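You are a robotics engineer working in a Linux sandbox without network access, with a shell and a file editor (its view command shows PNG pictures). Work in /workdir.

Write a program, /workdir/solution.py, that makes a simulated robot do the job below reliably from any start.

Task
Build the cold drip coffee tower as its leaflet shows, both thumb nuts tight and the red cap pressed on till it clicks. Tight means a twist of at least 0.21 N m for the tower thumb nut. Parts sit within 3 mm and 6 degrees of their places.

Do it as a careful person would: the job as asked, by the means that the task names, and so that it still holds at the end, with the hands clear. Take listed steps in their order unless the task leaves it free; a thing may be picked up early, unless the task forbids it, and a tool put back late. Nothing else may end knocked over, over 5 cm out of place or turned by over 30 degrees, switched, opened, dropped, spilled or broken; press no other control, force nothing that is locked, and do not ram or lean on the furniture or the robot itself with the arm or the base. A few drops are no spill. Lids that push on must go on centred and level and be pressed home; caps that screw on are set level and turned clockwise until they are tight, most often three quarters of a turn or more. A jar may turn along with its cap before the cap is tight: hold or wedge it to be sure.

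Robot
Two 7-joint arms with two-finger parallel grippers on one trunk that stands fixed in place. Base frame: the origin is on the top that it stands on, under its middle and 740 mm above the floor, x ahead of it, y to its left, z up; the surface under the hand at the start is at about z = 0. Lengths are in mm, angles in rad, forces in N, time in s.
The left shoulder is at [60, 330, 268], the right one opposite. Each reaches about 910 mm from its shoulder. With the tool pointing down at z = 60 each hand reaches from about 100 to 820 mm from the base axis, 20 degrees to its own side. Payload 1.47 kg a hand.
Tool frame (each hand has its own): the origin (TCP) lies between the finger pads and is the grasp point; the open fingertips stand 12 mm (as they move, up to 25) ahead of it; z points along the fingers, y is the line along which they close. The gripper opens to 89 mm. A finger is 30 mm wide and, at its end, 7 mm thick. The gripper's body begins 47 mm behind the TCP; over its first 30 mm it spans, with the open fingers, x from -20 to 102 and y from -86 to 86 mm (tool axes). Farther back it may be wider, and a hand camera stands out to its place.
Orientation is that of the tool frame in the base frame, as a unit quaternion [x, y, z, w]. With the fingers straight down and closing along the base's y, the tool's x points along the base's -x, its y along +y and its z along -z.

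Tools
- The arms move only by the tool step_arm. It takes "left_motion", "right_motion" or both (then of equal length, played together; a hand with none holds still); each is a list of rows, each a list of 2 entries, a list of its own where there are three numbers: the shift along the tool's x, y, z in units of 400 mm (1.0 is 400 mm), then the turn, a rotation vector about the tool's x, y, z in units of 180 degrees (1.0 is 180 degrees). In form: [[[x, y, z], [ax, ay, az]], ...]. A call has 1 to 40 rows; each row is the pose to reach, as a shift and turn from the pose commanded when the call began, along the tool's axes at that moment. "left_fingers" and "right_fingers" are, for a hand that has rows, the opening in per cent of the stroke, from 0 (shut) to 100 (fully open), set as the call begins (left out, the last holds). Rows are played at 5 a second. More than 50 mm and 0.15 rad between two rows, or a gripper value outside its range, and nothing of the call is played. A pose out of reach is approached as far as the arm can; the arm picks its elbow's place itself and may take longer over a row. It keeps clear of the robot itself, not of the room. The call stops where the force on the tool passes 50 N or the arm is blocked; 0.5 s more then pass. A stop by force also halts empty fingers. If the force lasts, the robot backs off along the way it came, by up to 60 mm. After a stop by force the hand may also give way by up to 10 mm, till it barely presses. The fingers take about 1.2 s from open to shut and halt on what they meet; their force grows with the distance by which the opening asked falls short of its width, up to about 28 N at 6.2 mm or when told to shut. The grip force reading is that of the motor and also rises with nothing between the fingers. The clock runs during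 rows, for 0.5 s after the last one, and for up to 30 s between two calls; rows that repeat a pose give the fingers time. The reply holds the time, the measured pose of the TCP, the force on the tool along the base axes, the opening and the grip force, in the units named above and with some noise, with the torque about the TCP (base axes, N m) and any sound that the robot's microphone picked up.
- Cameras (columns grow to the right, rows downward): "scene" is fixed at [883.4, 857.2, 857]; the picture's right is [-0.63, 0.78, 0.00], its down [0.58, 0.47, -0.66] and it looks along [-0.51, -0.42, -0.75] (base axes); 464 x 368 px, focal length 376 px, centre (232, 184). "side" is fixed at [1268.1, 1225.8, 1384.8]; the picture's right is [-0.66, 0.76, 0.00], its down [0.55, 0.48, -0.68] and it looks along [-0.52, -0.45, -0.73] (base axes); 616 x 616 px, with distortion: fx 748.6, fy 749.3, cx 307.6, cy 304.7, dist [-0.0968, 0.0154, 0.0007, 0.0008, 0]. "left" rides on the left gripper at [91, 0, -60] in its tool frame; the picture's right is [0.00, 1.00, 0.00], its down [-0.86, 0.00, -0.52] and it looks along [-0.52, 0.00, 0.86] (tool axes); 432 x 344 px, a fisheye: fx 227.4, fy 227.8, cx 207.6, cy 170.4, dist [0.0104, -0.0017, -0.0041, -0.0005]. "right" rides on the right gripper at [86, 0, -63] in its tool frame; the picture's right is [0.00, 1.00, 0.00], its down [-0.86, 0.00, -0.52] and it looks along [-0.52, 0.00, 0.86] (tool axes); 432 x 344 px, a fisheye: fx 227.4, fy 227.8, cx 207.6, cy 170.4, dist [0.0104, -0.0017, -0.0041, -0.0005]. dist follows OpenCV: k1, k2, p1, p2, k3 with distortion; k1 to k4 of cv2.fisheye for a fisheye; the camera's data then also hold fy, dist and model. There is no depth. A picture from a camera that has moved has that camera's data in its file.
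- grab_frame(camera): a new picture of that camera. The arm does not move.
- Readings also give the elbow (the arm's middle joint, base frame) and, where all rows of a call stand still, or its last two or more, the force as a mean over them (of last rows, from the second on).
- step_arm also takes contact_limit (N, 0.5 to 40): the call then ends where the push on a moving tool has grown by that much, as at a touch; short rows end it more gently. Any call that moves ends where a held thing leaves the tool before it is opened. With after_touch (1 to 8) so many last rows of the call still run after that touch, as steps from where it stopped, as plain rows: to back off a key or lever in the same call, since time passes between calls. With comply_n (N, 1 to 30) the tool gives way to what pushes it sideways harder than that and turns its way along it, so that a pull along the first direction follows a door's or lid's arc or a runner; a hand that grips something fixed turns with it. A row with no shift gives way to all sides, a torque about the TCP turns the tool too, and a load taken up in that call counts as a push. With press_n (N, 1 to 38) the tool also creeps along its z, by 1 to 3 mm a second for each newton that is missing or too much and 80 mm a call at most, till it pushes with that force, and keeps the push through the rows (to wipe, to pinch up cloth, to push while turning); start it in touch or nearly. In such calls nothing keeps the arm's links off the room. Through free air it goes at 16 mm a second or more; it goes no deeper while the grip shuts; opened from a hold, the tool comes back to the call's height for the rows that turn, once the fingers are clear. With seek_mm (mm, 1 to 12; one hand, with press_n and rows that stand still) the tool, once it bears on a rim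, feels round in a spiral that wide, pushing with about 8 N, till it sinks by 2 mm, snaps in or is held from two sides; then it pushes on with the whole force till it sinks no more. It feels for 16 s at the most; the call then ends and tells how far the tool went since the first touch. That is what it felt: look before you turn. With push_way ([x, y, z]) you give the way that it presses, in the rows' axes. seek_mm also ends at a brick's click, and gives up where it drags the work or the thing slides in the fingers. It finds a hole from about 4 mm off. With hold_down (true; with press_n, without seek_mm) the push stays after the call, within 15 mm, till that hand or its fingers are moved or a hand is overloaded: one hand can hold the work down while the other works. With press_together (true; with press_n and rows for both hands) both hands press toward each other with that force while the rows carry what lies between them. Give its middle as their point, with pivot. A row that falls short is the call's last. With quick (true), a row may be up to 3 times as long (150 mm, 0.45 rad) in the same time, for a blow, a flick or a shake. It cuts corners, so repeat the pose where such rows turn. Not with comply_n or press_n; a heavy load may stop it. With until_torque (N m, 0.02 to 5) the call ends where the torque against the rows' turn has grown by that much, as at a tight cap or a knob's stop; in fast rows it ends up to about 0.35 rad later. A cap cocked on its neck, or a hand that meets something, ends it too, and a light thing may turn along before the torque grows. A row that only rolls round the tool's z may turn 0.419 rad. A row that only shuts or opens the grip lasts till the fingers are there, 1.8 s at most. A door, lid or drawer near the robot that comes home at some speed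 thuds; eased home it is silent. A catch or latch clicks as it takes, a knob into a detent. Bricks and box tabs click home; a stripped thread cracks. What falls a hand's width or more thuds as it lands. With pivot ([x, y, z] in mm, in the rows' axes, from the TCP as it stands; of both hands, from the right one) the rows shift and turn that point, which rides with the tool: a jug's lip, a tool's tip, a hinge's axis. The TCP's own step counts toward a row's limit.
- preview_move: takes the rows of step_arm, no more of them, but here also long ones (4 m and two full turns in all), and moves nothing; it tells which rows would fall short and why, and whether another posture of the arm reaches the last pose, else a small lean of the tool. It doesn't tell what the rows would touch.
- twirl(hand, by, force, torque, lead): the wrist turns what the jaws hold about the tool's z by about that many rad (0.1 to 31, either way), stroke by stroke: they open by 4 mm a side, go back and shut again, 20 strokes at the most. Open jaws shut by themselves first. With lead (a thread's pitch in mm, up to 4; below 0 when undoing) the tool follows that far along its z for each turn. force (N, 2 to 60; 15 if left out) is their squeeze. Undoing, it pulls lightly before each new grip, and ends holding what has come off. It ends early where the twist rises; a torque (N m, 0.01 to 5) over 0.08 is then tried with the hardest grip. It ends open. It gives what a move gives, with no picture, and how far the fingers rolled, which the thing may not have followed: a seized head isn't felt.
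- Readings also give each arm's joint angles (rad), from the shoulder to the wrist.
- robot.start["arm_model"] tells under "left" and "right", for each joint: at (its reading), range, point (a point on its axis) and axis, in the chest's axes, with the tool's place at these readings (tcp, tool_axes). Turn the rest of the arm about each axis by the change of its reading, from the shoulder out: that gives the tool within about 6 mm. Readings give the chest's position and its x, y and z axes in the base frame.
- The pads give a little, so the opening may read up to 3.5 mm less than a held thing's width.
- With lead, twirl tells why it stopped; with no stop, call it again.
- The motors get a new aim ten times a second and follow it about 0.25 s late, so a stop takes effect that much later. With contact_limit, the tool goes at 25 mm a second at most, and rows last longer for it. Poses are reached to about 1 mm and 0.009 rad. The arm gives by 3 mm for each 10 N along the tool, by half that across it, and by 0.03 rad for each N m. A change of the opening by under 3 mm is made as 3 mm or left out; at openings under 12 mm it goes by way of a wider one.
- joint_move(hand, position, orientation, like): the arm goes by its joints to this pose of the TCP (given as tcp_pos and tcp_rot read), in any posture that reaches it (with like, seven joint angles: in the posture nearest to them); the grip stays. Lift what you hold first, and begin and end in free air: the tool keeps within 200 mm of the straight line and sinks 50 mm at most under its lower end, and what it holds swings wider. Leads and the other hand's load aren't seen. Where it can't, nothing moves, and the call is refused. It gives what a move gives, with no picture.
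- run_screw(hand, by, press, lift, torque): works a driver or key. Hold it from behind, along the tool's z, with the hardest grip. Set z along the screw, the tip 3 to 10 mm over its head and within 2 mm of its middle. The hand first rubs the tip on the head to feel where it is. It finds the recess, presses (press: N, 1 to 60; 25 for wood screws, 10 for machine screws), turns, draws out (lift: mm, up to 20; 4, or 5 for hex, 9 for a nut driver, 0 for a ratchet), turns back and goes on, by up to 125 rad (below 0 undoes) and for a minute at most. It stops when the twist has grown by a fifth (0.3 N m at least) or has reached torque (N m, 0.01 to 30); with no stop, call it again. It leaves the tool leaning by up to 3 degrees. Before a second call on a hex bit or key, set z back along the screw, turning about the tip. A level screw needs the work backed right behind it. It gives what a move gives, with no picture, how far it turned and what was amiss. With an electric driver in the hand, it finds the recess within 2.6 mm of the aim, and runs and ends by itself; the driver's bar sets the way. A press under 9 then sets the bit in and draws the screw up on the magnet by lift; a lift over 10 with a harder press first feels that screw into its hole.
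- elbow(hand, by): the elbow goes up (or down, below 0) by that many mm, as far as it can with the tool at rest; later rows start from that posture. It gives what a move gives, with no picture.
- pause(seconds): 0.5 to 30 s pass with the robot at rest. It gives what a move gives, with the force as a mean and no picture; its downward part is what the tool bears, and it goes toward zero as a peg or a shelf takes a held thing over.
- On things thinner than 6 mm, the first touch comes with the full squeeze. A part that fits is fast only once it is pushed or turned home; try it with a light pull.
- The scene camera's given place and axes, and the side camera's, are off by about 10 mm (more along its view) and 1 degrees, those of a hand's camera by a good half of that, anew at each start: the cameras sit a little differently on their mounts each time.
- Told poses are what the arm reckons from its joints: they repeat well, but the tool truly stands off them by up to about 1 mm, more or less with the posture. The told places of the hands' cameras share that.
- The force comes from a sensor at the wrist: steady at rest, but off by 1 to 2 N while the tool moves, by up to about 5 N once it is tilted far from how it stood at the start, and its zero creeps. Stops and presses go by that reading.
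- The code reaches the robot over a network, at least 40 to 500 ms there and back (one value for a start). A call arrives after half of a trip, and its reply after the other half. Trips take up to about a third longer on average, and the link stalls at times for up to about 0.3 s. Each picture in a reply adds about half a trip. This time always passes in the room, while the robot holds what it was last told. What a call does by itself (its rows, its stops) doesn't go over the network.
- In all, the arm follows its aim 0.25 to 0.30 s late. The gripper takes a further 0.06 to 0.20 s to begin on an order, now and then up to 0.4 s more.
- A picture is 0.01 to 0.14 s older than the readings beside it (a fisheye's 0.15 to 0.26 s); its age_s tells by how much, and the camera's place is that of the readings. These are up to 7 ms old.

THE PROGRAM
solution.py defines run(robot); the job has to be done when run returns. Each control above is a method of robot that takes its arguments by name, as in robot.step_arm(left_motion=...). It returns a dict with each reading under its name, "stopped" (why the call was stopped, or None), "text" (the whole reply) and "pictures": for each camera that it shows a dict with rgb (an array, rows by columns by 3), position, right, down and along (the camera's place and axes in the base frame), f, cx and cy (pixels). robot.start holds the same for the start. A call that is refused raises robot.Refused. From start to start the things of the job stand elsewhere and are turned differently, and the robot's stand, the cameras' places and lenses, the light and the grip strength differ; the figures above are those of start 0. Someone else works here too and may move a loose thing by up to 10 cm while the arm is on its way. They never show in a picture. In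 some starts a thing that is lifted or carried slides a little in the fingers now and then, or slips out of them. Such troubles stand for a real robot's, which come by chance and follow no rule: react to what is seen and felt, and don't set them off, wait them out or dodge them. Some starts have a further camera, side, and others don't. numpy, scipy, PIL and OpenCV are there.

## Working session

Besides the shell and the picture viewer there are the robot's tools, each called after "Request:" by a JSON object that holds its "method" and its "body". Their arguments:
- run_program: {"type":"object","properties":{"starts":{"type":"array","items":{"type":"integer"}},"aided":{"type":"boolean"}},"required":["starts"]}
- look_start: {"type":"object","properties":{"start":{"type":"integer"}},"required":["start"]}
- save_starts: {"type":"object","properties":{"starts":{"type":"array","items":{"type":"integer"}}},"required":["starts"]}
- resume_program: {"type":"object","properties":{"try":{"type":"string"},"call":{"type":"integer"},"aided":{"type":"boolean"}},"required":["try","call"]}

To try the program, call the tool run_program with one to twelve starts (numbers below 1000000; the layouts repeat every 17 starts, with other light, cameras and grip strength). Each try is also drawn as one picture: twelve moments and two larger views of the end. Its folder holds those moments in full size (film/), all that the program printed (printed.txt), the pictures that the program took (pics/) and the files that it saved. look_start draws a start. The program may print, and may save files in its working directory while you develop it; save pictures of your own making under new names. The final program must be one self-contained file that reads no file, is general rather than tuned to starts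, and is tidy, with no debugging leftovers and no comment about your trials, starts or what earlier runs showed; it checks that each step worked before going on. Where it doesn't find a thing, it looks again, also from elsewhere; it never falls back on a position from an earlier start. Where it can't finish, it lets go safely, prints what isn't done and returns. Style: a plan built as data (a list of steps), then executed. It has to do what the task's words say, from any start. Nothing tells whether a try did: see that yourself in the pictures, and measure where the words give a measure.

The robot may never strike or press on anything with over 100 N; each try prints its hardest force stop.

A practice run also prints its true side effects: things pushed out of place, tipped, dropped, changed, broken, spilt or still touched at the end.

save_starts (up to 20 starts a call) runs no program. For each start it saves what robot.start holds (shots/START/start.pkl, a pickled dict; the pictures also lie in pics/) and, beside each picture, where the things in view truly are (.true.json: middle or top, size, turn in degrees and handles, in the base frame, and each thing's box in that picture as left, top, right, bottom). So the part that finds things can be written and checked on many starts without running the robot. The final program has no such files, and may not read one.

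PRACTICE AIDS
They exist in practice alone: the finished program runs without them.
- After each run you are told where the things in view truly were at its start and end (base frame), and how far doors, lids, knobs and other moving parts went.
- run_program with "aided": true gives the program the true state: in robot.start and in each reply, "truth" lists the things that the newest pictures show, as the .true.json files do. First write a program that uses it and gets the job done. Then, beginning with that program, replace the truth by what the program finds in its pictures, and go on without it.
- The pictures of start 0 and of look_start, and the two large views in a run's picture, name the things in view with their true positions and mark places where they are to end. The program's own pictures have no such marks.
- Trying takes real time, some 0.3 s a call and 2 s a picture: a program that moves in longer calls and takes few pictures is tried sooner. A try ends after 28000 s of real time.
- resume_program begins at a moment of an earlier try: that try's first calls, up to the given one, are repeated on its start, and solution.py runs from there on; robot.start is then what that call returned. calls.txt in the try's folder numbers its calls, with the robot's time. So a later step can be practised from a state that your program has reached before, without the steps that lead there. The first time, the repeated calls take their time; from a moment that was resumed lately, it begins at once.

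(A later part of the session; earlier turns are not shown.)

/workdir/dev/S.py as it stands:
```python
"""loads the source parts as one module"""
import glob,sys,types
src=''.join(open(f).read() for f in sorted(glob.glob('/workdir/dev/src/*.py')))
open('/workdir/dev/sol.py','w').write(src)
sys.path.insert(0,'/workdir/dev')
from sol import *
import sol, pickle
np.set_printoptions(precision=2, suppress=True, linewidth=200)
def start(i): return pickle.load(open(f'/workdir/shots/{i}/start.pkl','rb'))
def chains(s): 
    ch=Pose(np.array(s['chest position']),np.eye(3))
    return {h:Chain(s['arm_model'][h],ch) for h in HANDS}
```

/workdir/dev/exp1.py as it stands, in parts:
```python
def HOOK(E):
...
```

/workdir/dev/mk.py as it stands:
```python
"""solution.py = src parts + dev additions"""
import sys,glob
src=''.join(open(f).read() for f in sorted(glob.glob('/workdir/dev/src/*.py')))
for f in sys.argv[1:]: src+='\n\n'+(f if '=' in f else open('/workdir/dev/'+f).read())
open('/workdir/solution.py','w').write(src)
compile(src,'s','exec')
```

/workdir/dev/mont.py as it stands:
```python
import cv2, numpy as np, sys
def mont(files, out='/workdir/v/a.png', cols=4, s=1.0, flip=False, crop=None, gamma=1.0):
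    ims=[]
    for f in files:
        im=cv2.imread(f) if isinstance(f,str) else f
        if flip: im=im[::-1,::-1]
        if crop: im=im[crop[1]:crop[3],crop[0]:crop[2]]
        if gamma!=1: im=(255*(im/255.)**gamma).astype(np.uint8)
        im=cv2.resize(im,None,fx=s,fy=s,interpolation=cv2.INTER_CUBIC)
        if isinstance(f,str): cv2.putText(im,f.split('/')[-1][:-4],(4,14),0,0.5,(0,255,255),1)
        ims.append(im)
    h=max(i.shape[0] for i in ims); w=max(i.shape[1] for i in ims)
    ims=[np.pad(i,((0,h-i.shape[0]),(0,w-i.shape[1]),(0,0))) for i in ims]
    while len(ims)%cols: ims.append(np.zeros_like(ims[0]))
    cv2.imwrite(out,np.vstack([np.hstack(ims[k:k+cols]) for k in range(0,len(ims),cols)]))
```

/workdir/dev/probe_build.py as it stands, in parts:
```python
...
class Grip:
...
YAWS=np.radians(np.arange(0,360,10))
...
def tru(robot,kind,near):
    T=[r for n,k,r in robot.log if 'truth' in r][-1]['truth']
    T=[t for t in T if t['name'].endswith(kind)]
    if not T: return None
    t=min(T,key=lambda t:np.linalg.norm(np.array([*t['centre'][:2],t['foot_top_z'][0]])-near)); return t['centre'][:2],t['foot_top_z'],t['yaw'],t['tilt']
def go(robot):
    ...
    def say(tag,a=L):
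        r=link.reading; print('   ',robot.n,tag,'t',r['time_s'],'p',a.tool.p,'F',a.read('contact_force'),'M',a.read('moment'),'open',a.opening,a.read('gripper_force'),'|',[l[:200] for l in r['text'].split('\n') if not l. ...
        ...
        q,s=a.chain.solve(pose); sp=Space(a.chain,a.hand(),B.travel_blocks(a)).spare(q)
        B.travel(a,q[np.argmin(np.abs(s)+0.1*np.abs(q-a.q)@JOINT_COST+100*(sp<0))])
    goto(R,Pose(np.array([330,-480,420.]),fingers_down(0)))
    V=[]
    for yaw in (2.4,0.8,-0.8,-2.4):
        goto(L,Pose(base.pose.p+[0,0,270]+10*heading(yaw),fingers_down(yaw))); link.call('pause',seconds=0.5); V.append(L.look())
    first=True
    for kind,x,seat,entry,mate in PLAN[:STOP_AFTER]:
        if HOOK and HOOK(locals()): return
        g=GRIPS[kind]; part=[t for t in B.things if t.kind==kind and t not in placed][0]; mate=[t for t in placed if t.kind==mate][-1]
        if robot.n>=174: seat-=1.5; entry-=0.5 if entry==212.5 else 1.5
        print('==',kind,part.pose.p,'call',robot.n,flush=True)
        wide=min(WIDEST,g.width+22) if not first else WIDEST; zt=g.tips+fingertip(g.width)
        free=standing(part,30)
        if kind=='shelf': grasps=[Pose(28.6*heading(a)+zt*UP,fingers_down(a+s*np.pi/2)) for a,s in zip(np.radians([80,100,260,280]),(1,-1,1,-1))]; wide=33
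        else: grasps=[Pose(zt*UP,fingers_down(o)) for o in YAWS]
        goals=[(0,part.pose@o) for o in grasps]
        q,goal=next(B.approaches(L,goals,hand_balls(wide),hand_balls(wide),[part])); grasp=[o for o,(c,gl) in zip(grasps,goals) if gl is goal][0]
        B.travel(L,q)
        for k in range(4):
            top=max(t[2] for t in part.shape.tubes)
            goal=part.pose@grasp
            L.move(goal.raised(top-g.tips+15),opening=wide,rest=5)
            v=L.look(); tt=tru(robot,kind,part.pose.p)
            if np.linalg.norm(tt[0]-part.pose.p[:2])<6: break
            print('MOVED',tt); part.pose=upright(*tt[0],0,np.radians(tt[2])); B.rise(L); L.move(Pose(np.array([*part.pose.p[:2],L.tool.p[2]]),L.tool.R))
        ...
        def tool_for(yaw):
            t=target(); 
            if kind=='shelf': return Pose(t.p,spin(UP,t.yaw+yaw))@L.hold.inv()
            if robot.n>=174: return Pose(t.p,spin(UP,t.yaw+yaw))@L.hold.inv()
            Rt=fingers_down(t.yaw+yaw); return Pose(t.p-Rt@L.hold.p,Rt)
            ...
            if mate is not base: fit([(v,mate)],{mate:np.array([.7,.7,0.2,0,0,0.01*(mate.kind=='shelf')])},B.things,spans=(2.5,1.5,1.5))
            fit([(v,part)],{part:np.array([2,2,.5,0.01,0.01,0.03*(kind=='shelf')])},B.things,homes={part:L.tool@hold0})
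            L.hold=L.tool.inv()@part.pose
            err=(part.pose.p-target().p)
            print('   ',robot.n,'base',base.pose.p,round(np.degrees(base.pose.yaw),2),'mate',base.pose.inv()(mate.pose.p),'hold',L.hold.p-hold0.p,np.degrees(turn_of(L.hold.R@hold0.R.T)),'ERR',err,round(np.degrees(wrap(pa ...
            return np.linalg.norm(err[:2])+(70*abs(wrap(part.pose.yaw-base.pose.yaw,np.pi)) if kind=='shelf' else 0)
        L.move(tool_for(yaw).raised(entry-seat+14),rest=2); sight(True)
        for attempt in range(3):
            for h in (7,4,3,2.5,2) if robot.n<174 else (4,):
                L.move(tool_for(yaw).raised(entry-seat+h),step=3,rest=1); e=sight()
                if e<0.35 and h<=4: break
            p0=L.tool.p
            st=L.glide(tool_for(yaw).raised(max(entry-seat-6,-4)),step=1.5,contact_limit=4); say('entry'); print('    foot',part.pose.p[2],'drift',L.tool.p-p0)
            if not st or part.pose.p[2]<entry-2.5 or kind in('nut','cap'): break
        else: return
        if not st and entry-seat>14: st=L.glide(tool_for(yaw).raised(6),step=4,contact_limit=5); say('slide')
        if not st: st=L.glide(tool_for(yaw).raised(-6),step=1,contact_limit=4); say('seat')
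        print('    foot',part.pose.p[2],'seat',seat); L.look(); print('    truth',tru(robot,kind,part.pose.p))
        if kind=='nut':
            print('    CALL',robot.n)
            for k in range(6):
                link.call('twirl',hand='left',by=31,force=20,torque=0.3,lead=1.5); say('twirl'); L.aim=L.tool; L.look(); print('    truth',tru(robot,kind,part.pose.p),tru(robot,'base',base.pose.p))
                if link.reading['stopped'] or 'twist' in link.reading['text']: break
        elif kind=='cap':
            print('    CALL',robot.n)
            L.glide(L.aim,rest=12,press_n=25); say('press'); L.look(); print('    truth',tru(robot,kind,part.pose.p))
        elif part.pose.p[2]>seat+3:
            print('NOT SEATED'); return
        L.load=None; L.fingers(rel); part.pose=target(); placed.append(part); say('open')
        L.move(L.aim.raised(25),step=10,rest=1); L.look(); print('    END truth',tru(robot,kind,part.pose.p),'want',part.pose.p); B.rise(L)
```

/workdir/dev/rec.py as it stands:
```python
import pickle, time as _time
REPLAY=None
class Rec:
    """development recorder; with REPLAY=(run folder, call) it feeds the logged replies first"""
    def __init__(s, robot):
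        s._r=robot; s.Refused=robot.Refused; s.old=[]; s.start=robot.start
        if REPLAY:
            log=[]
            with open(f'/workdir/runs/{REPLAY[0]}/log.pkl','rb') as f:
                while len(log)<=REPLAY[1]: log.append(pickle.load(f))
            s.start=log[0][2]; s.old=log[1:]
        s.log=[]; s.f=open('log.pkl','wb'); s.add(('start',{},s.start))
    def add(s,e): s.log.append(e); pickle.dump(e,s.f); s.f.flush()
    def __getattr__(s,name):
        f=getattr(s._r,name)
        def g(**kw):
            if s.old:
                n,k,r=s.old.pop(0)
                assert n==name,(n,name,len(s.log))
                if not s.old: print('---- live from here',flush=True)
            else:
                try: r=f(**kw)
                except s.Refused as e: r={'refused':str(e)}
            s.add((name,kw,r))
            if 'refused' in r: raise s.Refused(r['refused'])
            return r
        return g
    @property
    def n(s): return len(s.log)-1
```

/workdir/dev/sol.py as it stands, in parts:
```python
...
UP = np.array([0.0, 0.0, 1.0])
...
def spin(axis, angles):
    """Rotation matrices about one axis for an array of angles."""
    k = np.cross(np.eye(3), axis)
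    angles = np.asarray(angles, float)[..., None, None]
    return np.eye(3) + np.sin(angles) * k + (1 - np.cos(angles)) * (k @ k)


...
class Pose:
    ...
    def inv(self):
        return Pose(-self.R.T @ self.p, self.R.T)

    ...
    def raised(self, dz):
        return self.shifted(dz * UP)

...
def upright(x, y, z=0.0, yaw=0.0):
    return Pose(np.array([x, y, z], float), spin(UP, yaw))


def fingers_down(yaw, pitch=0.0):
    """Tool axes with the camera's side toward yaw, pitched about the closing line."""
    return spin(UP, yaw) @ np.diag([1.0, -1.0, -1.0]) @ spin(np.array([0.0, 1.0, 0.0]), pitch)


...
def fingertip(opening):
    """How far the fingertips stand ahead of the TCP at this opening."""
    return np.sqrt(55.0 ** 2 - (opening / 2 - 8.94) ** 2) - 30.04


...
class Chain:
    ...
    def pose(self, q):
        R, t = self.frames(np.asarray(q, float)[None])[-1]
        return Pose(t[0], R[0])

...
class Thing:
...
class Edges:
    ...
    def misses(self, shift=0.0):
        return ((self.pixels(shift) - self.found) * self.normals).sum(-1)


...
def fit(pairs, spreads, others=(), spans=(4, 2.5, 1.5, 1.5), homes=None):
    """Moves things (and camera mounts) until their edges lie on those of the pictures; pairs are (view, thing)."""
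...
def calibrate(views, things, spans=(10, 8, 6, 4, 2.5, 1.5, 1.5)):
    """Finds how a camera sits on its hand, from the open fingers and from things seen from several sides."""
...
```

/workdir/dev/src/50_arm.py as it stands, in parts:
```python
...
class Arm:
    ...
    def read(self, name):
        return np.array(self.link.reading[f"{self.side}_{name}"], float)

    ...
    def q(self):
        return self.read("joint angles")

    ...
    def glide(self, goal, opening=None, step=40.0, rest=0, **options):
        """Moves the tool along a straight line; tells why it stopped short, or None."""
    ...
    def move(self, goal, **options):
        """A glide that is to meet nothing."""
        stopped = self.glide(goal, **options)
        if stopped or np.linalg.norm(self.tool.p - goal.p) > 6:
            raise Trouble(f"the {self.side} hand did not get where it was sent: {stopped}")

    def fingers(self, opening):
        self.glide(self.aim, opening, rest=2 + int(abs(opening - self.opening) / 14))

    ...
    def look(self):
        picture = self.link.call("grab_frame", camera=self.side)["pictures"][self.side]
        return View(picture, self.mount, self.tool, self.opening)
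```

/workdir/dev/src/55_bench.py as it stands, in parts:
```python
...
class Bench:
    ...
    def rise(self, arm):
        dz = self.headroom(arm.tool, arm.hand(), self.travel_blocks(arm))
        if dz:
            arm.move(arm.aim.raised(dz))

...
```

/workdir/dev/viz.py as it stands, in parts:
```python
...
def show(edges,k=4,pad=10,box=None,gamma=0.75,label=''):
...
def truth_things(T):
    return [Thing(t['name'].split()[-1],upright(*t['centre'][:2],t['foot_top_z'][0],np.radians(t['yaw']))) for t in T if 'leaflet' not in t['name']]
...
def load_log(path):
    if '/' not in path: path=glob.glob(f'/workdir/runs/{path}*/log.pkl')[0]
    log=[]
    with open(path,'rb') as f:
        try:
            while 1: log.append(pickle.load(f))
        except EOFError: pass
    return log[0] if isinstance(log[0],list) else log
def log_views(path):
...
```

Request:
{"method": "resume_program", "body": {"try": "011_start13", "call": 174, "aided": true}}

```text
start 13: the program crashed; ended at 761 s after 134 calls; force stops 0; side effects: none; picture: runs/012_start13/film.png
truly, at the start (base frame, mm): drip tower base middle [406.0, 297.0, 106.0], turned -90.0 degrees; amber carafe middle [394.0, -118.0, 33.0], turned 157.0 degrees; tower shelf middle [195.0, 49.0, 6.0], turned -116.0 degrees; white filter cup middle [476.0, 131.0, 27.0], turned 8.0 degrees; stemmed sieve middle [340.0, -36.0, 32.0], turned 46.0 degrees; black drip spreader middle [466.0, -5.0, 8.0], turned -61.0 degrees; brass post sleeve middle [288.0, 254.0, 33.0], turned 56.0 degrees; brass post sleeve middle [404.0, 558.0, 33.0], turned 24.0 degrees; tower shelf middle [285.0, 672.0, 6.0], turned -112.0 degrees; clear water jar middle [222.0, 339.0, 34.0], turned -114.0 degrees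; drip valve middle [506.0, 464.0, 44.0], turned -89.0 degrees; wooden jar lid middle [289.0, 496.0, 8.0], turned -56.0 degrees; tower thumb nut middle [506.0, 283.0, 8.0], turned -123.0 degrees; tower thumb nut middle [466.0, 613.0, 8.0], turned 132.0 degrees; red valve cap middle [441.0, 691.0, 8.0], turned -74.0 degrees
truly, at the end (base frame, mm): drip tower base middle [403.0, 300.0, 106.0], turned -89.0 degrees; amber carafe middle [404.0, 299.0, 53.0], turned -168.0 degrees; tower shelf middle [404.0, 299.0, 112.0], turned -89.0 degrees; white filter cup middle [404.0, 298.0, 119.0], turned 32.0 degrees; stemmed sieve middle [405.0, 298.0, 128.0], turned 91.0 degrees; black drip spreader middle [405.0, 297.0, 147.0], turned -28.0 degrees; brass post sleeve middle [401.0, 370.0, 151.0], turned 82.0 degrees; brass post sleeve middle [405.0, 230.0, 151.0], turned -15.0 degrees; tower shelf middle [404.0, 300.0, 190.0], turned -89.0 degrees; clear water jar middle [222.0, 339.0, 34.0], turned -114.0 degrees; drip valve middle [506.0, 464.0, 44.0], turned -89.0 degrees; wooden jar lid middle [289.0, 496.0, 8.0], turned -56.0 degrees; tower thumb nut middle [401.0, 370.0, 203.0], turned -93.0 degrees; tower thumb nut middle [405.0, 230.0, 203.0], turned 14.0 degrees; red valve cap middle [441.0, 691.0, 8.0], turned -74.0 degrees
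M [ 0.   -0.06  0.01] open 30.0 27.3 | []
    yaw on tower -10.006337965438986 q [ 0.32 -0.41 -0.03  2.3  -0.02  1.24 -1.46]
    295 base [404.26 298.83  -0.24] -88.8 mate [0. 0. 0.] hold [0.1  0.05 0.01] [ 0.1  -0.15  0.  ] ERR [ 0.2  -1.11 29.57] -0.0 truth ([406.0, 227.0], [225.0, 240.0], 79.0, 0)
    297 base [403.5  299.02  -0.21] -88.61 mate [0. 0. 0.] hold [0.12 0.05 0.  ] [ 0.05 -0.07  0.  ] ERR [ 1.02 -0.11 19.94] -0.0 truth ([406.0, 228.0], [216.0, 231.0], 81.0, 0)
    298 entry t 585.0 p [405.8 228.9 242.3] F [-0.5  0.5  0. ] M [ 0.01 -0.04  0.01] open 30.0 27.7 | ["stopped in row 6 (left hand): the force on the tool changed by as much as was asked; the commanded pose now lies on the row's line, as far along as the tool got"]
    foot 211.33101134496079 drift [-0.3 -0.1 -4.4]
    foot 211.33101134496079 seat 196.0
    truth ([406.0, 229.0], [211.0, 226.0], 81.0, 0)
    CALL 299
    300 twirl t 644.7 p [405.2 229.9 236.9] F [-0.4 -0.1 -0.3] M [ 0.03 -0.08  0.01] open 44.7 0.0 | ['fingers rolled: 13.963', 'strokes: 5']
    truth ([405.0, 230.0], [201.0, 216.0], -1.0, 0) ([403.0, 300.0], [0.0, 212.0], -89.0, 0)
    302 twirl t 708.9 p [405.2 230.2 233.2] F [-0.5 -0.2  0. ] M [ 0.04 -0.07  0.02] open 44.7 0.0 | ['fingers rolled: 15.708', 'strokes: 6']
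    truth ([405.0, 230.0], [198.0, 213.0], 179.0, 0) ([403.0, 300.0], [0.0, 212.0], -89.0, 0)
    304 twirl t 758.1 p [405.  230.5 230.4] F [-0.4 -0.1  0.4] M [ 0.01 -0.06  0.01] open 44.4 0.1 | ['fingers rolled: 8.517', 'strokes: 5', 'stopped: the twist at the wrist rose to the torque asked for']
    truth ([405.0, 230.0], [196.0, 211.0], 14.0, 0) ([403.0, 300.0], [0.0, 212.0], -89.0, 0)
    306 open t 759.7 p [405.  230.5 230.4] F [-0.1 -0.1  0.1] M [ 0.02 -0.02  0.01] open 38.4 0.0 | []
    END truth ([405.0, 230.0], [196.0, 211.0], 14.0, 0) want [405.2  229.04 195.79]
== jar [220.81 339.11   0.07] call 308
Traceback (most recent call last):
  File "solution.py", line 953, in run
    go(Rec(robot))
    ~~^^^^^^^^^^^^
  File "solution.py", line 986, in go
    q,goal=next(B.approaches(L,goals,hand_balls(wide),hand_balls(wide),[part])); grasp=[o for o,(c,gl) in zip(grasps,goals) if gl is goal][0]
           ~~~~^^^^^^^^^^^^^^^^^^^^^^^^^^^^^^^^^^^^^^^^^^^^^^^^^^^^^^^^^^^^^^^^
StopIteration
```

```bash
cd /workdir/runs/012_start13; sed -n '/live from/,/== jar/p' printed.txt | sed 's/array//g; s/the force on the tool changed by as much.*/TOUCH/' | cut -c1-250 | grep -v -e lifted -e ' open t' -e seen -e 'yaw on' -e shut; cd /workdir/dev; python - <<'EOF'
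from viz import *
log=load_log('012')
for k,(n,kw,r) in enumerate(log):
    if n=='twirl': print(k,kw,[ (a,b) for a,b in r.items() if not a.startswith(('right','left_','chest','pictures','truth','text'))])
EOF
```

```text
---- live from here
== sleeve [288.28 254.12   0.03] call 174
    hold [-0.34 -0.34 77.31] truth ([288.0, 254.0], [0.0, 66.0], 56.0, 0)
    187 base [406.76 296.52  -0.22] -90.28 mate [0. 0. 0.] hold [ 0.47 -0.08  0.13] [ 0.3  -0.14 -0.  ] ERR [  0.19  -0.65 107.99] -0.0 truth ([407.0, 365.0], [226.0, 292.0], 80.0, 0)
    189 base [406.47 296.59  -0.25] -90.17 mate [0. 0. 0.] hold [ 0.37 -0.07  0.14] [ 0.25 -0.21 -0.  ] ERR [ 0.2   0.16 97.81] -0.0 truth ([407.0, 365.0], [216.0, 282.0], 80.0, 0)
    190 entry t 261.8 p [407.2 366.3 283.1] F [-0.1 -0.2 -0.5] M [ 0.03 -0.02  0.  ] open 21.6 27.7 | []
    foot 205.65365545815627 drift [ 0.3 -0.3 -9.9]
    191 slide t 266.6 p [406.9 367.6 201.5] F [-0.8  4.   0.7] M [ 0.05 -0.03  0.  ] open 21.6 28.2 | []
    192 seat t 269.0 p [406.9 367.7 195.1] F [-0.5  0.5  1. ] M [ 0.05 -0.07  0.01] open 21.6 28.0 | ["stopped in row 9 (left hand): TOUCH
    foot 117.65365628377629 seat 118.0
    truth ([406.0, 367.0], [118.0, 184.0], 80.0, 1)
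    END truth ([406.0, 368.0], [118.0, 184.0], 80.0, 0) want [406.67 366.59 117.75]
== sleeve [403.95 559.39   0.01] call 197
    hold [-1.09  0.05 76.97] truth ([404.0, 558.0], [0.0, 66.0], 24.0, 0)
    210 base [405.84 295.84  -0.04] -90.34 mate [0. 0. 0.] hold [-0.41  0.21 -0.01] [-0.34 -0.25 -0.  ] ERR [  1.17   0.74 108.28] 0.0 truth ([406.0, 225.0], [227.0, 293.0], -30.0, 0)
    212 base [406.05 295.8    0.06] -90.32 mate [0. 0. 0.] hold [-0.35  0.16 -0.01] [-0.29 -0.2  -0.  ] ERR [ 0.17 -0.02 98.19] 0.0 truth ([405.0, 225.0], [217.0, 283.0], -30.0, 0)
    213 entry t 295.4 p [405.3 225.  288.1] F [-0.4  0.1 -0.3] M [ 0.02 -0.08  0.  ] open 21.3 28.0 | ["stopped in row 7 (left hand): TOUCH
    foot 211.14332799182364 drift [ 0.5 -0.1 -5.1]
    215 base [405.83 295.94   0.03] -90.28 mate [0. 0. 0.] hold [-0.47  0.85 -0.05] [-0.8  -0.29 -0.  ] ERR [-0.12  0.77 97.95] 0.0 truth ([405.0, 225.0], [216.0, 283.0], -29.0, 1)
    216 entry t 299.0 p [404.9 225.8 283.1] F [-0.2 -0.1 -0.8] M [ 0.03 -0.03  0.  ] open 21.3 28.2 | []
    foot 206.1710279237309 drift [ 0.1  0.3 -9.8]
    217 slide t 303.9 p [405.7 226.5 201.7] F [1.1 2.5 1. ] M [ 0.07 -0.09  0.  ] open 20.1 27.9 | []
    218 seat t 306.4 p [405.7 226.4 194.7] F [0.  0.7 0.7] M [ 0.02 -0.07  0.  ] open 20.1 27.2 | ["stopped in row 10 (left hand): TOUCH
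    foot 117.77102792373087 seat 118.0
    truth ([406.0, 227.0], [118.0, 184.0], -17.0, 1)
    END truth ([406.0, 228.0], [118.0, 184.0], -17.0, 0) want [405.5  225.94 118.03]
== shelf [285.15 672.09  -0.01] call 223
    hold [  0.5  -28.93  26.52] truth ([286.0, 673.0], [0.0, 12.0], -112.0, 0)
    241 base [406.45 297.67  -0.14] -90.38 mate [0. 0. 0.] hold [-0.12 -0.12 -0.03] [ 0.12 -0.36 -0.05] ERR [-0.53 -2.13 42.66] 0.22 truth ([406.0, 295.0], [226.0, 238.0], -90.0, 0)
    243 base [406.47 297.67  -0.25] -90.28 mate [0. 0. 0.] hold [-0.09 -0.1  -0.03] [ 0.09 -0.33 -0.02] ERR [ 0.4  -0.22 31.87] 0.09 truth ([407.0, 297.0], [214.0, 228.0], -90.0, 1)
    244 entry t 339.5 p [435.2 292.3 232.5] F [-0.6  0.   0.2] M [ 0.   -0.09  0.02] open 15.6 28.2 | []
    foot 205.921364126663 drift [-0.1  0.3 -9.7]
    245 slide t 340.9 p [435.1 292.2 216.5] F [-0.7  0.   0.1] M [ 0.01 -0.12  0.  ] open 15.6 28.1 | []
    246 seat t 343.3 p [435.6 292.2 210.9] F [-0.5 -0.1  0.9] M [ 0.   -0.05  0.02] open 15.6 27.9 | ["stopped in row 9 (left hand): TOUCH
    foot 184.39460798990197 seat 184.0
    truth ([407.0, 297.0], [184.0, 196.0], -90.0, 0)
    END truth ([407.0, 297.0], [184.0, 196.0], -90.0, 0) want [406.47 297.67 183.75]
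== nut [506.16 283.45  -0.03] call 251
    hold [-0.3  -0.04 30.88] truth ([506.0, 284.0], [0.0, 15.0], -123.0, 0)
    264 base [406.18 297.97  -0.14] -90.4 mate [0. 0. 0.] hold [-0.05 -0.09  0.04] [ 0.03 -0.1   0.  ] ERR [ 0.14 -0.27 30.13] 0.0 truth ([407.0, 368.0], [226.0, 241.0], -81.0, 0)
    266 base [406.22 298.1   -0.18] -90.39 mate [0. 0. 0.] hold [ 0.06 -0.06  0.02] [ 0.06 -0.07 -0.  ] ERR [ 0.27 -0.2  20.09] 0.0 truth ([407.0, 368.0], [216.0, 231.0], -81.0, 0)
    267 entry t 368.1 p [407.2 368.  236.6] F [-0.5 -0.2 -0.1] M [ 0.03 -0.08  0.01] open 29.1 28.2 | []
    foot 205.70491589538565 drift [  0.   -0.2 -10.2]
    268 slide t 369.2 p [407.  367.7 234.3] F [-2.9 -0.5  3.1] M [-0.02 -0.07  0.01] open 29.1 28.0 | []
    269 seat t 370.5 p [407.  367.7 234.3] F [-0.9 -0.2  0.9] M [ 0.02 -0.08  0.01] open 29.1 28.3 | ["stopped in row 3 (left hand): TOUCH
    foot 203.40424521465098 seat 196.0
    truth ([407.0, 367.0], [203.0, 218.0], -84.0, 0)
    CALL 270
    271 twirl t 437.1 p [405.2 368.  229.5] F [-0.6 -0.3  0.2] M [ 0.04 -0.09  0.02] open 44.4 0.1 | ['fingers rolled: 20.769', 'strokes: 7']
    truth ([405.0, 368.0], [199.0, 214.0], 164.0, 0) ([405.0, 298.0], [0.0, 212.0], -89.0, 0)
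    273 twirl t 500.3 p [400.3 370.3 225.9] F [-0.7  0.  -0.1] M [ 0.03 -0.11  0.01] open 44.4 0.1 | ['fingers rolled: 15.708', 'strokes: 6']
    truth ([402.0, 369.0], [196.0, 211.0], -18.0, 0) ([404.0, 299.0], [0.0, 212.0], -88.0, 0)
    275 twirl t 557.2 p [401.9 368.8 224.9] F [-0.2  0.   0. ] M [ 0.01 -0.04  0.02] open 44.4 0.1 | ['fingers rolled: 6.685', 'strokes: 6', 'stopped: the twist at the wrist rose to the torque asked for']
    truth ([401.0, 370.0], [196.0, 211.0], -93.0, 0) ([403.0, 300.0], [0.0, 212.0], -89.0, 0)
    END truth ([401.0, 370.0], [196.0, 211.0], -93.0, 0) want [406.7  368.1  195.82]
== nut [466.45 613.71  -0.01] call 280
    hold [-0.06 -0.09 30.96] truth ([466.0, 613.0], [0.0, 15.0], 132.0, 0)
    295 base [404.26 298.83  -0.24] -88.8 mate [0. 0. 0.] hold [0.1  0.05 0.01] [ 0.1  -0.15  0.  ] ERR [ 0.2  -1.11 29.57] -0.0 truth ([406.0, 227.0], [225.0, 240.0], 79.0, 0)
    297 base [403.5  299.02  -0.21] -88.61 mate [0. 0. 0.] hold [0.12 0.05 0.  ] [ 0.05 -0.07  0.  ] ERR [ 1.02 -0.11 19.94] -0.0 truth ([406.0, 228.0], [216.0, 231.0], 81.0, 0)
    298 entry t 585.0 p [405.8 228.9 242.3] F [-0.5  0.5  0. ] M [ 0.01 -0.04  0.01] open 30.0 27.7 | ["stopped in row 6 (left hand): TOUCH
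    foot 211.33101134496079 drift [-0.3 -0.1 -4.4]
    foot 211.33101134496079 seat 196.0
    truth ([406.0, 229.0], [211.0, 226.0], 81.0, 0)
    CALL 299
    300 twirl t 644.7 p [405.2 229.9 236.9] F [-0.4 -0.1 -0.3] M [ 0.03 -0.08  0.01] open 44.7 0.0 | ['fingers rolled: 13.963', 'strokes: 5']
    truth ([405.0, 230.0], [201.0, 216.0], -1.0, 0) ([403.0, 300.0], [0.0, 212.0], -89.0, 0)
    302 twirl t 708.9 p [405.2 230.2 233.2] F [-0.5 -0.2  0. ] M [ 0.04 -0.07  0.02] open 44.7 0.0 | ['fingers rolled: 15.708', 'strokes: 6']
    truth ([405.0, 230.0], [198.0, 213.0], 179.0, 0) ([403.0, 300.0], [0.0, 212.0], -89.0, 0)
    304 twirl t 758.1 p [405.  230.5 230.4] F [-0.4 -0.1  0.4] M [ 0.01 -0.06  0.01] open 44.4 0.1 | ['fingers rolled: 8.517', 'strokes: 5', 'stopped: the twist at the wrist rose to the torque asked for']
    truth ([405.0, 230.0], [196.0, 211.0], 14.0, 0) ([403.0, 300.0], [0.0, 212.0], -89.0, 0)
    END truth ([405.0, 230.0], [196.0, 211.0], 14.0, 0) want [405.2  229.04 195.79]
== jar [220.81 339.11   0.07] call 308
271 {'hand': 'left', 'by': 31, 'force': 20, 'torque': 0.3, 'lead': 1.5} [('stopped', None), ('time_s', 437.1), ('fingers rolled', 20.769), ('strokes', 7)]
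273 {'hand': 'left', 'by': 31, 'force': 20, 'torque': 0.3, 'lead': 1.5} [('stopped', None), ('time_s', 500.3), ('fingers rolled', 15.708), ('strokes', 6)]
275 {'hand': 'left', 'by': 31, 'force': 20, 'torque': 0.3, 'lead': 1.5} [('stopped', 'the twist at the wrist rose to the torque asked for'), ('time_s', 557.2), ('fingers rolled', 6.685), ('strokes', 6)]
300 {'hand': 'left', 'by': 31, 'force': 20, 'torque': 0.3, 'lead': 1.5} [('stopped', None), ('time_s', 644.7), ('fingers rolled', 13.963), ('strokes', 5)]
302 {'hand': 'left', 'by': 31, 'force': 20, 'torque': 0.3, 'lead': 1.5} [('stopped', None), ('time_s', 708.9), ('fingers rolled', 15.708), ('strokes', 6)]
304 {'hand': 'left', 'by': 31, 'force': 20, 'torque': 0.3, 'lead': 1.5} [('stopped', 'the twist at the wrist rose to the torque asked for'), ('time_s', 758.1), ('fingers rolled', 8.517), ('strokes', 5)]
```

```bash
cd /workdir/dev; cat > t4.py <<'EOF'
from viz import *
V,M,log=log_views('012')
T=truth_things(log[0][2]['truth']); base=[t for t in T if t.kind=='base'][0]
car=[t for t in T if t.kind=='carafe'][0]; car.pose=upright(343,-95)
VL=[v for v in V if v.hand=='left']
calibrate(VL[:4]+[VL[5]],T); print(M['left'].pose.p)
ims=[]
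for k,kind,zt in ((181,'sleeve',77),(189,'sleeve',77),(212,'sleeve',77),(117,'sieve',76.3),(128,'sieve',76.3)):
    v=[v for v in VL if v.k==k][0]
    t=Thing(kind,v.pose@Pose(np.array([0,0,zt]),np.diag([1.,-1,-1])))
    E=fit([(v,t)],{t:np.array([2,2,.3,.01,.01,0])},[t]); e=E[0]
    print(k,v.pose.inv()(t.pose.p),v.pose.inv()(t.pose([0,0,66])),[(int(n),int((e.numbers==n).sum()),np.median(e.misses()[e.numbers==n]).round(1).item()) for n in np.unique(e.numbers)])
    ims.append(show(E,box=800,pad=12))
mont(ims,cols=5)
EOF
python t4.py
```

```text
[ 81.76   2.97 -57.49]
181 [-0.43 -0.46 77.13] [ 0.01 -0.16 11.13] [(0, 25, -0.1), (1, 35, 0.2), (3, 20, 1.4), (4, 39, -0.0), (5, 21, 0.5), (6, 1, 0.0), (7, 1, 0.3), (8, 38, 0.2), (9, 38, -0.3)]
189 [ 0.37 -0.4  77.1 ] [ 0.69 -0.11 11.1 ] [(0, 25, -0.1), (1, 35, 0.2), (3, 20, 0.7), (4, 40, -0.0), (5, 21, -0.2), (6, 1, 0.1), (7, 1, 0.0), (8, 39, 0.4), (9, 39, -0.3)]
212 [-1.35  0.18 76.98] [-1.08 -0.09 10.98] [(0, 25, 0.0), (1, 35, 0.6), (3, 19, 1.2), (4, 38, 0.1), (5, 21, 0.6), (6, 1, -0.2), (7, 1, -0.6), (8, 38, 0.1), (9, 38, -0.0)]
117 [-1.13  0.01 76.23] [-0.72  0.26 10.24] [(0, 42, 0.1), (1, 80, 0.3), (2, 12, -0.1), (3, 23, -0.8), (4, 2, -0.5), (5, 2, 0.4), (6, 30, -0.0), (7, 30, -0.1), (9, 10, 0.1)]
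128 [ 1.03 -0.   76.31] [ 0.8   0.15 10.31] [(0, 42, 0.2), (1, 84, -0.3), (2, 13, 0.4), (3, 23, -0.4), (4, 2, 0.5), (5, 2, -0.0), (6, 30, -0.2), (7, 30, -0.1), (9, 10, -0.2)]
```

View /workdir/v/a.png

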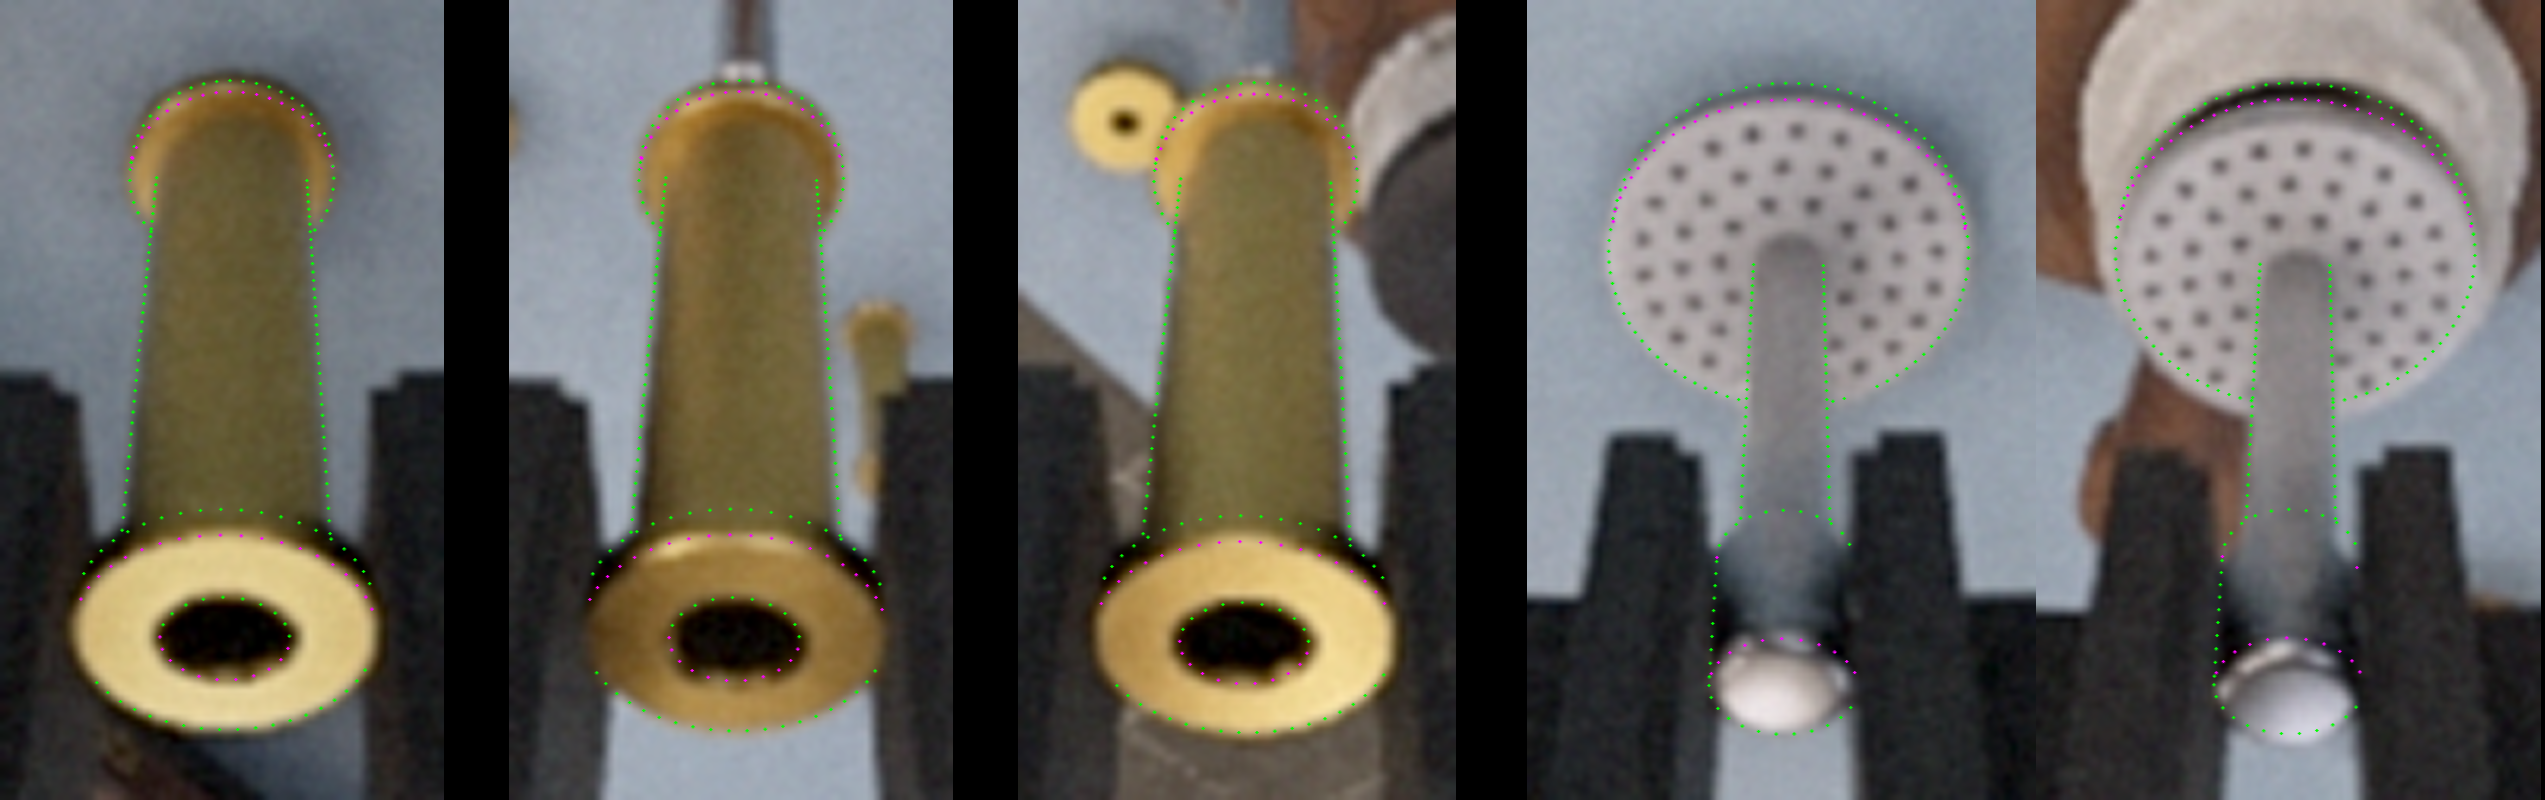

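```bash
cd /workdir/dev
python - <<'EOF'
s=open('probe_build.py').read()
s=s.replace("        goals=[(0,part.pose@o) for o in grasps]\n","""        if kind=='jar': grasps+=[Pose((g.tips+8)*UP,fingers_down(o,p))@Pose(np.array([0,0,-fingertip(g.width)+5])) for o in YAWS for p in (-.5,-.3,.3,.5)]
        goals=[(o.tilt*0+abs(o.R[2,0]),part.pose@o) for o in grasps]
""")
s=s.replace("        if HOOK and HOOK","""        if kind=='jar':
            nut=placed[-1]; q=L.aim; print('TORQUE TEST',robot.n)
            top=Pose(np.array([*nut.pose.p[:2],196+6.5+fingertip(30)]),q.R); L.move(Pose(np.array([*top.p[:2],q.p[2]]),q.R)); L.move(top,opening=42,step=10,rest=2); say('around'); L.fingers(0); say('shut')
            for k in range(8):
                L.glide(L.aim@Pose(np.zeros(3),spin(UP,0.012)),rest=4); say('turn')
                if abs(L.read('moment')[2])>0.4: break
            L.look(); print(tru(robot,'nut',nut.pose.p),tru(robot,'base',base.pose.p)); L.fingers(42); say('open'); L.move(L.aim.raised(25)); B.rise(L)
        if HOOK and HOOK""")
open('probe_build.py','w').write(s)
EOF
python mk.py rec.py probe_build.py "REPLAY=('012_start13',308)"; tail -2 ../runs/012_start13/calls.txt
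```

```text
307 761.2 s step_arm
308 761.3 s grab_frame
```

Request:
{"method": "resume_program", "body": {"try": "012_start13", "call": 308, "aided": true}}

```text
start 13: the program crashed; ended at 442 s after 1 calls; force stops 0; side effects: none; picture: runs/013_start13/film.png
truly, at the start (base frame, mm): drip tower base middle [406.0, 297.0, 106.0], turned -90.0 degrees; amber carafe middle [394.0, -118.0, 33.0], turned 157.0 degrees; tower shelf middle [195.0, 49.0, 6.0], turned -116.0 degrees; white filter cup middle [476.0, 131.0, 27.0], turned 8.0 degrees; stemmed sieve middle [340.0, -36.0, 32.0], turned 46.0 degrees; black drip spreader middle [466.0, -5.0, 8.0], turned -61.0 degrees; brass post sleeve middle [288.0, 254.0, 33.0], turned 56.0 degrees; brass post sleeve middle [404.0, 558.0, 33.0], turned 24.0 degrees; tower shelf middle [285.0, 672.0, 6.0], turned -112.0 degrees; clear water jar middle [222.0, 339.0, 34.0], turned -114.0 degrees; drip valve middle [506.0, 464.0, 44.0], turned -89.0 degrees; wooden jar lid middle [289.0, 496.0, 8.0], turned -56.0 degrees; tower thumb nut middle [506.0, 283.0, 8.0], turned -123.0 degrees; tower thumb nut middle [466.0, 613.0, 8.0], turned 132.0 degrees; red valve cap middle [441.0, 691.0, 8.0], turned -74.0 degrees
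truly, at the end (base frame, mm): drip tower base middle [406.0, 297.0, 106.0], turned -90.0 degrees; amber carafe middle [407.0, 297.0, 53.0], turned -170.0 degrees; tower shelf middle [407.0, 296.0, 112.0], turned -90.0 degrees; white filter cup middle [407.0, 295.0, 119.0], turned 31.0 degrees; stemmed sieve middle [408.0, 295.0, 128.0], turned 90.0 degrees; black drip spreader middle [408.0, 294.0, 148.0], turned -30.0 degrees; brass post sleeve middle [406.0, 367.0, 151.0], turned 80.0 degrees; brass post sleeve middle [406.0, 228.0, 151.0], turned -17.0 degrees; tower shelf middle [407.0, 297.0, 190.0], turned -90.0 degrees; clear water jar middle [222.0, 339.0, 34.0], turned -114.0 degrees; drip valve middle [506.0, 464.0, 44.0], turned -89.0 degrees; wooden jar lid middle [289.0, 496.0, 8.0], turned -56.0 degrees; tower thumb nut middle [480.0, 345.0, 8.0], turned 180.0 degrees; tower thumb nut middle [468.0, 614.0, 8.0], turned 132.0 degrees; red valve cap middle [441.0, 691.0, 8.0], turned -74.0 degrees
27.0], [225.0, 240.0], 79.0, 0)
    297 base [403.5  299.02  -0.21] -88.61 mate [0. 0. 0.] hold [0.12 0.05 0.  ] [ 0.05 -0.07  0.  ] ERR [ 1.02 -0.11 19.94] -0.0 truth ([406.0, 228.0], [216.0, 231.0], 81.0, 0)
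    298 entry t 585.0 p [405.8 228.9 242.3] F [-0.5  0.5  0. ] M [ 0.01 -0.04  0.01] open 30.0 27.7 | ["stopped in row 6 (left hand): the force on the tool changed by as much as was asked; the commanded pose now lies on the row's line, as far along as the tool got"]
    foot 211.33101134496079 drift [-0.3 -0.1 -4.4]
    foot 211.33101134496079 seat 196.0
    truth ([406.0, 229.0], [211.0, 226.0], 81.0, 0)
    CALL 299
    300 twirl t 644.7 p [405.2 229.9 236.9] F [-0.4 -0.1 -0.3] M [ 0.03 -0.08  0.01] open 44.7 0.0 | ['fingers rolled: 13.963', 'strokes: 5']
    truth ([405.0, 230.0], [201.0, 216.0], -1.0, 0) ([403.0, 300.0], [0.0, 212.0], -89.0, 0)
    302 twirl t 708.9 p [405.2 230.2 233.2] F [-0.5 -0.2  0. ] M [ 0.04 -0.07  0.02] open 44.7 0.0 | ['fingers rolled: 15.708', 'strokes: 6']
    truth ([405.0, 230.0], [198.0, 213.0], 179.0, 0) ([403.0, 300.0], [0.0, 212.0], -89.0, 0)
    304 twirl t 758.1 p [405.  230.5 230.4] F [-0.4 -0.1  0.4] M [ 0.01 -0.06  0.01] open 44.4 0.1 | ['fingers rolled: 8.517', 'strokes: 5', 'stopped: the twist at the wrist rose to the torque asked for']
    truth ([405.0, 230.0], [196.0, 211.0], 14.0, 0) ([403.0, 300.0], [0.0, 212.0], -89.0, 0)
    306 open t 759.7 p [405.  230.5 230.4] F [-0.1 -0.1  0.1] M [ 0.02 -0.02  0.01] open 38.4 0.0 | []
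---- live from here
    END truth ([405.0, 230.0], [196.0, 211.0], 14.0, 0) want [405.2  229.04 195.79]
TORQUE TEST 308
Traceback (most recent call last):
  File "solution.py", line 953, in run
    go(Rec(robot))
    ~~^^^^^^^^^^^^
  File "solution.py", line 979, in go
    top=Pose(np.array([*nut.pose.p[:2],196+6.5+fingertip(30)]),q.R); L.move(Pose(np.array([*top.p[:2],q.p[2]]),q.R)); L.move(top,opening=42,step=10,rest=2); say('around'); L.fingers(0); say('shut')
                                                                     ~~~~~~^^^^^^^^^^^^^^^^^^^^^^^^^^^^^^^^^^^^^^^^^
  File "solution.py", line 807, in move
    raise Trouble(f"the {self.side} hand did not get where it was sent: {stopped}")
<run_path>.Trouble: the left hand did not get where it was sent: None
```

```bash
cd /workdir/dev
python - <<'EOF'
s=open('probe_build.py').read()
a=s.index("        if kind=='jar':\n            nut="); b=s.index("        if HOOK and HOOK"); s=s[:a]+s[b:]
s=s.replace("if robot.n>=174: return","if 1: return").replace("(7,4,3,2.5,2) if robot.n<174 else (4,)","(4,)").replace("        if robot.n>=174: seat-=1.5; entry-=0.5 if entry==212.5 else 1.5\n","")
s=s.replace("YAWS=np","""PLAN=[("carafe",0,20,24.2,'base'),("shelf",0,106,212,'base'),("jar",0,100,118,'shelf'),("valve",0,103,168,'jar'),("lid",0,161,191,'jar'),("cap",0,181,191,'valve')]
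YAWS=np""")
s=s.replace("L.glide(L.aim,rest=12,press_n=25); say('press'); L.look(); print('    truth',tru(robot,kind,part.pose.p))","""
            for f in (8,14,22,32):
                L.glide(L.aim,rest=10,press_n=f); L.aim=L.tool; say(f'press {f}'); L.look(); print('    truth',tru(robot,kind,part.pose.p),tru(robot,'valve',part.pose.p),part.pose.p)
                if 'click' in link.reading['text']: break
            L.move(L.aim.raised(2),rest=2); say('eased')""".lstrip('\n').lstrip())
open('probe_build.py','w').write(s)
EOF
python mk.py rec.py probe_build.py
```

```text
(no output)
```

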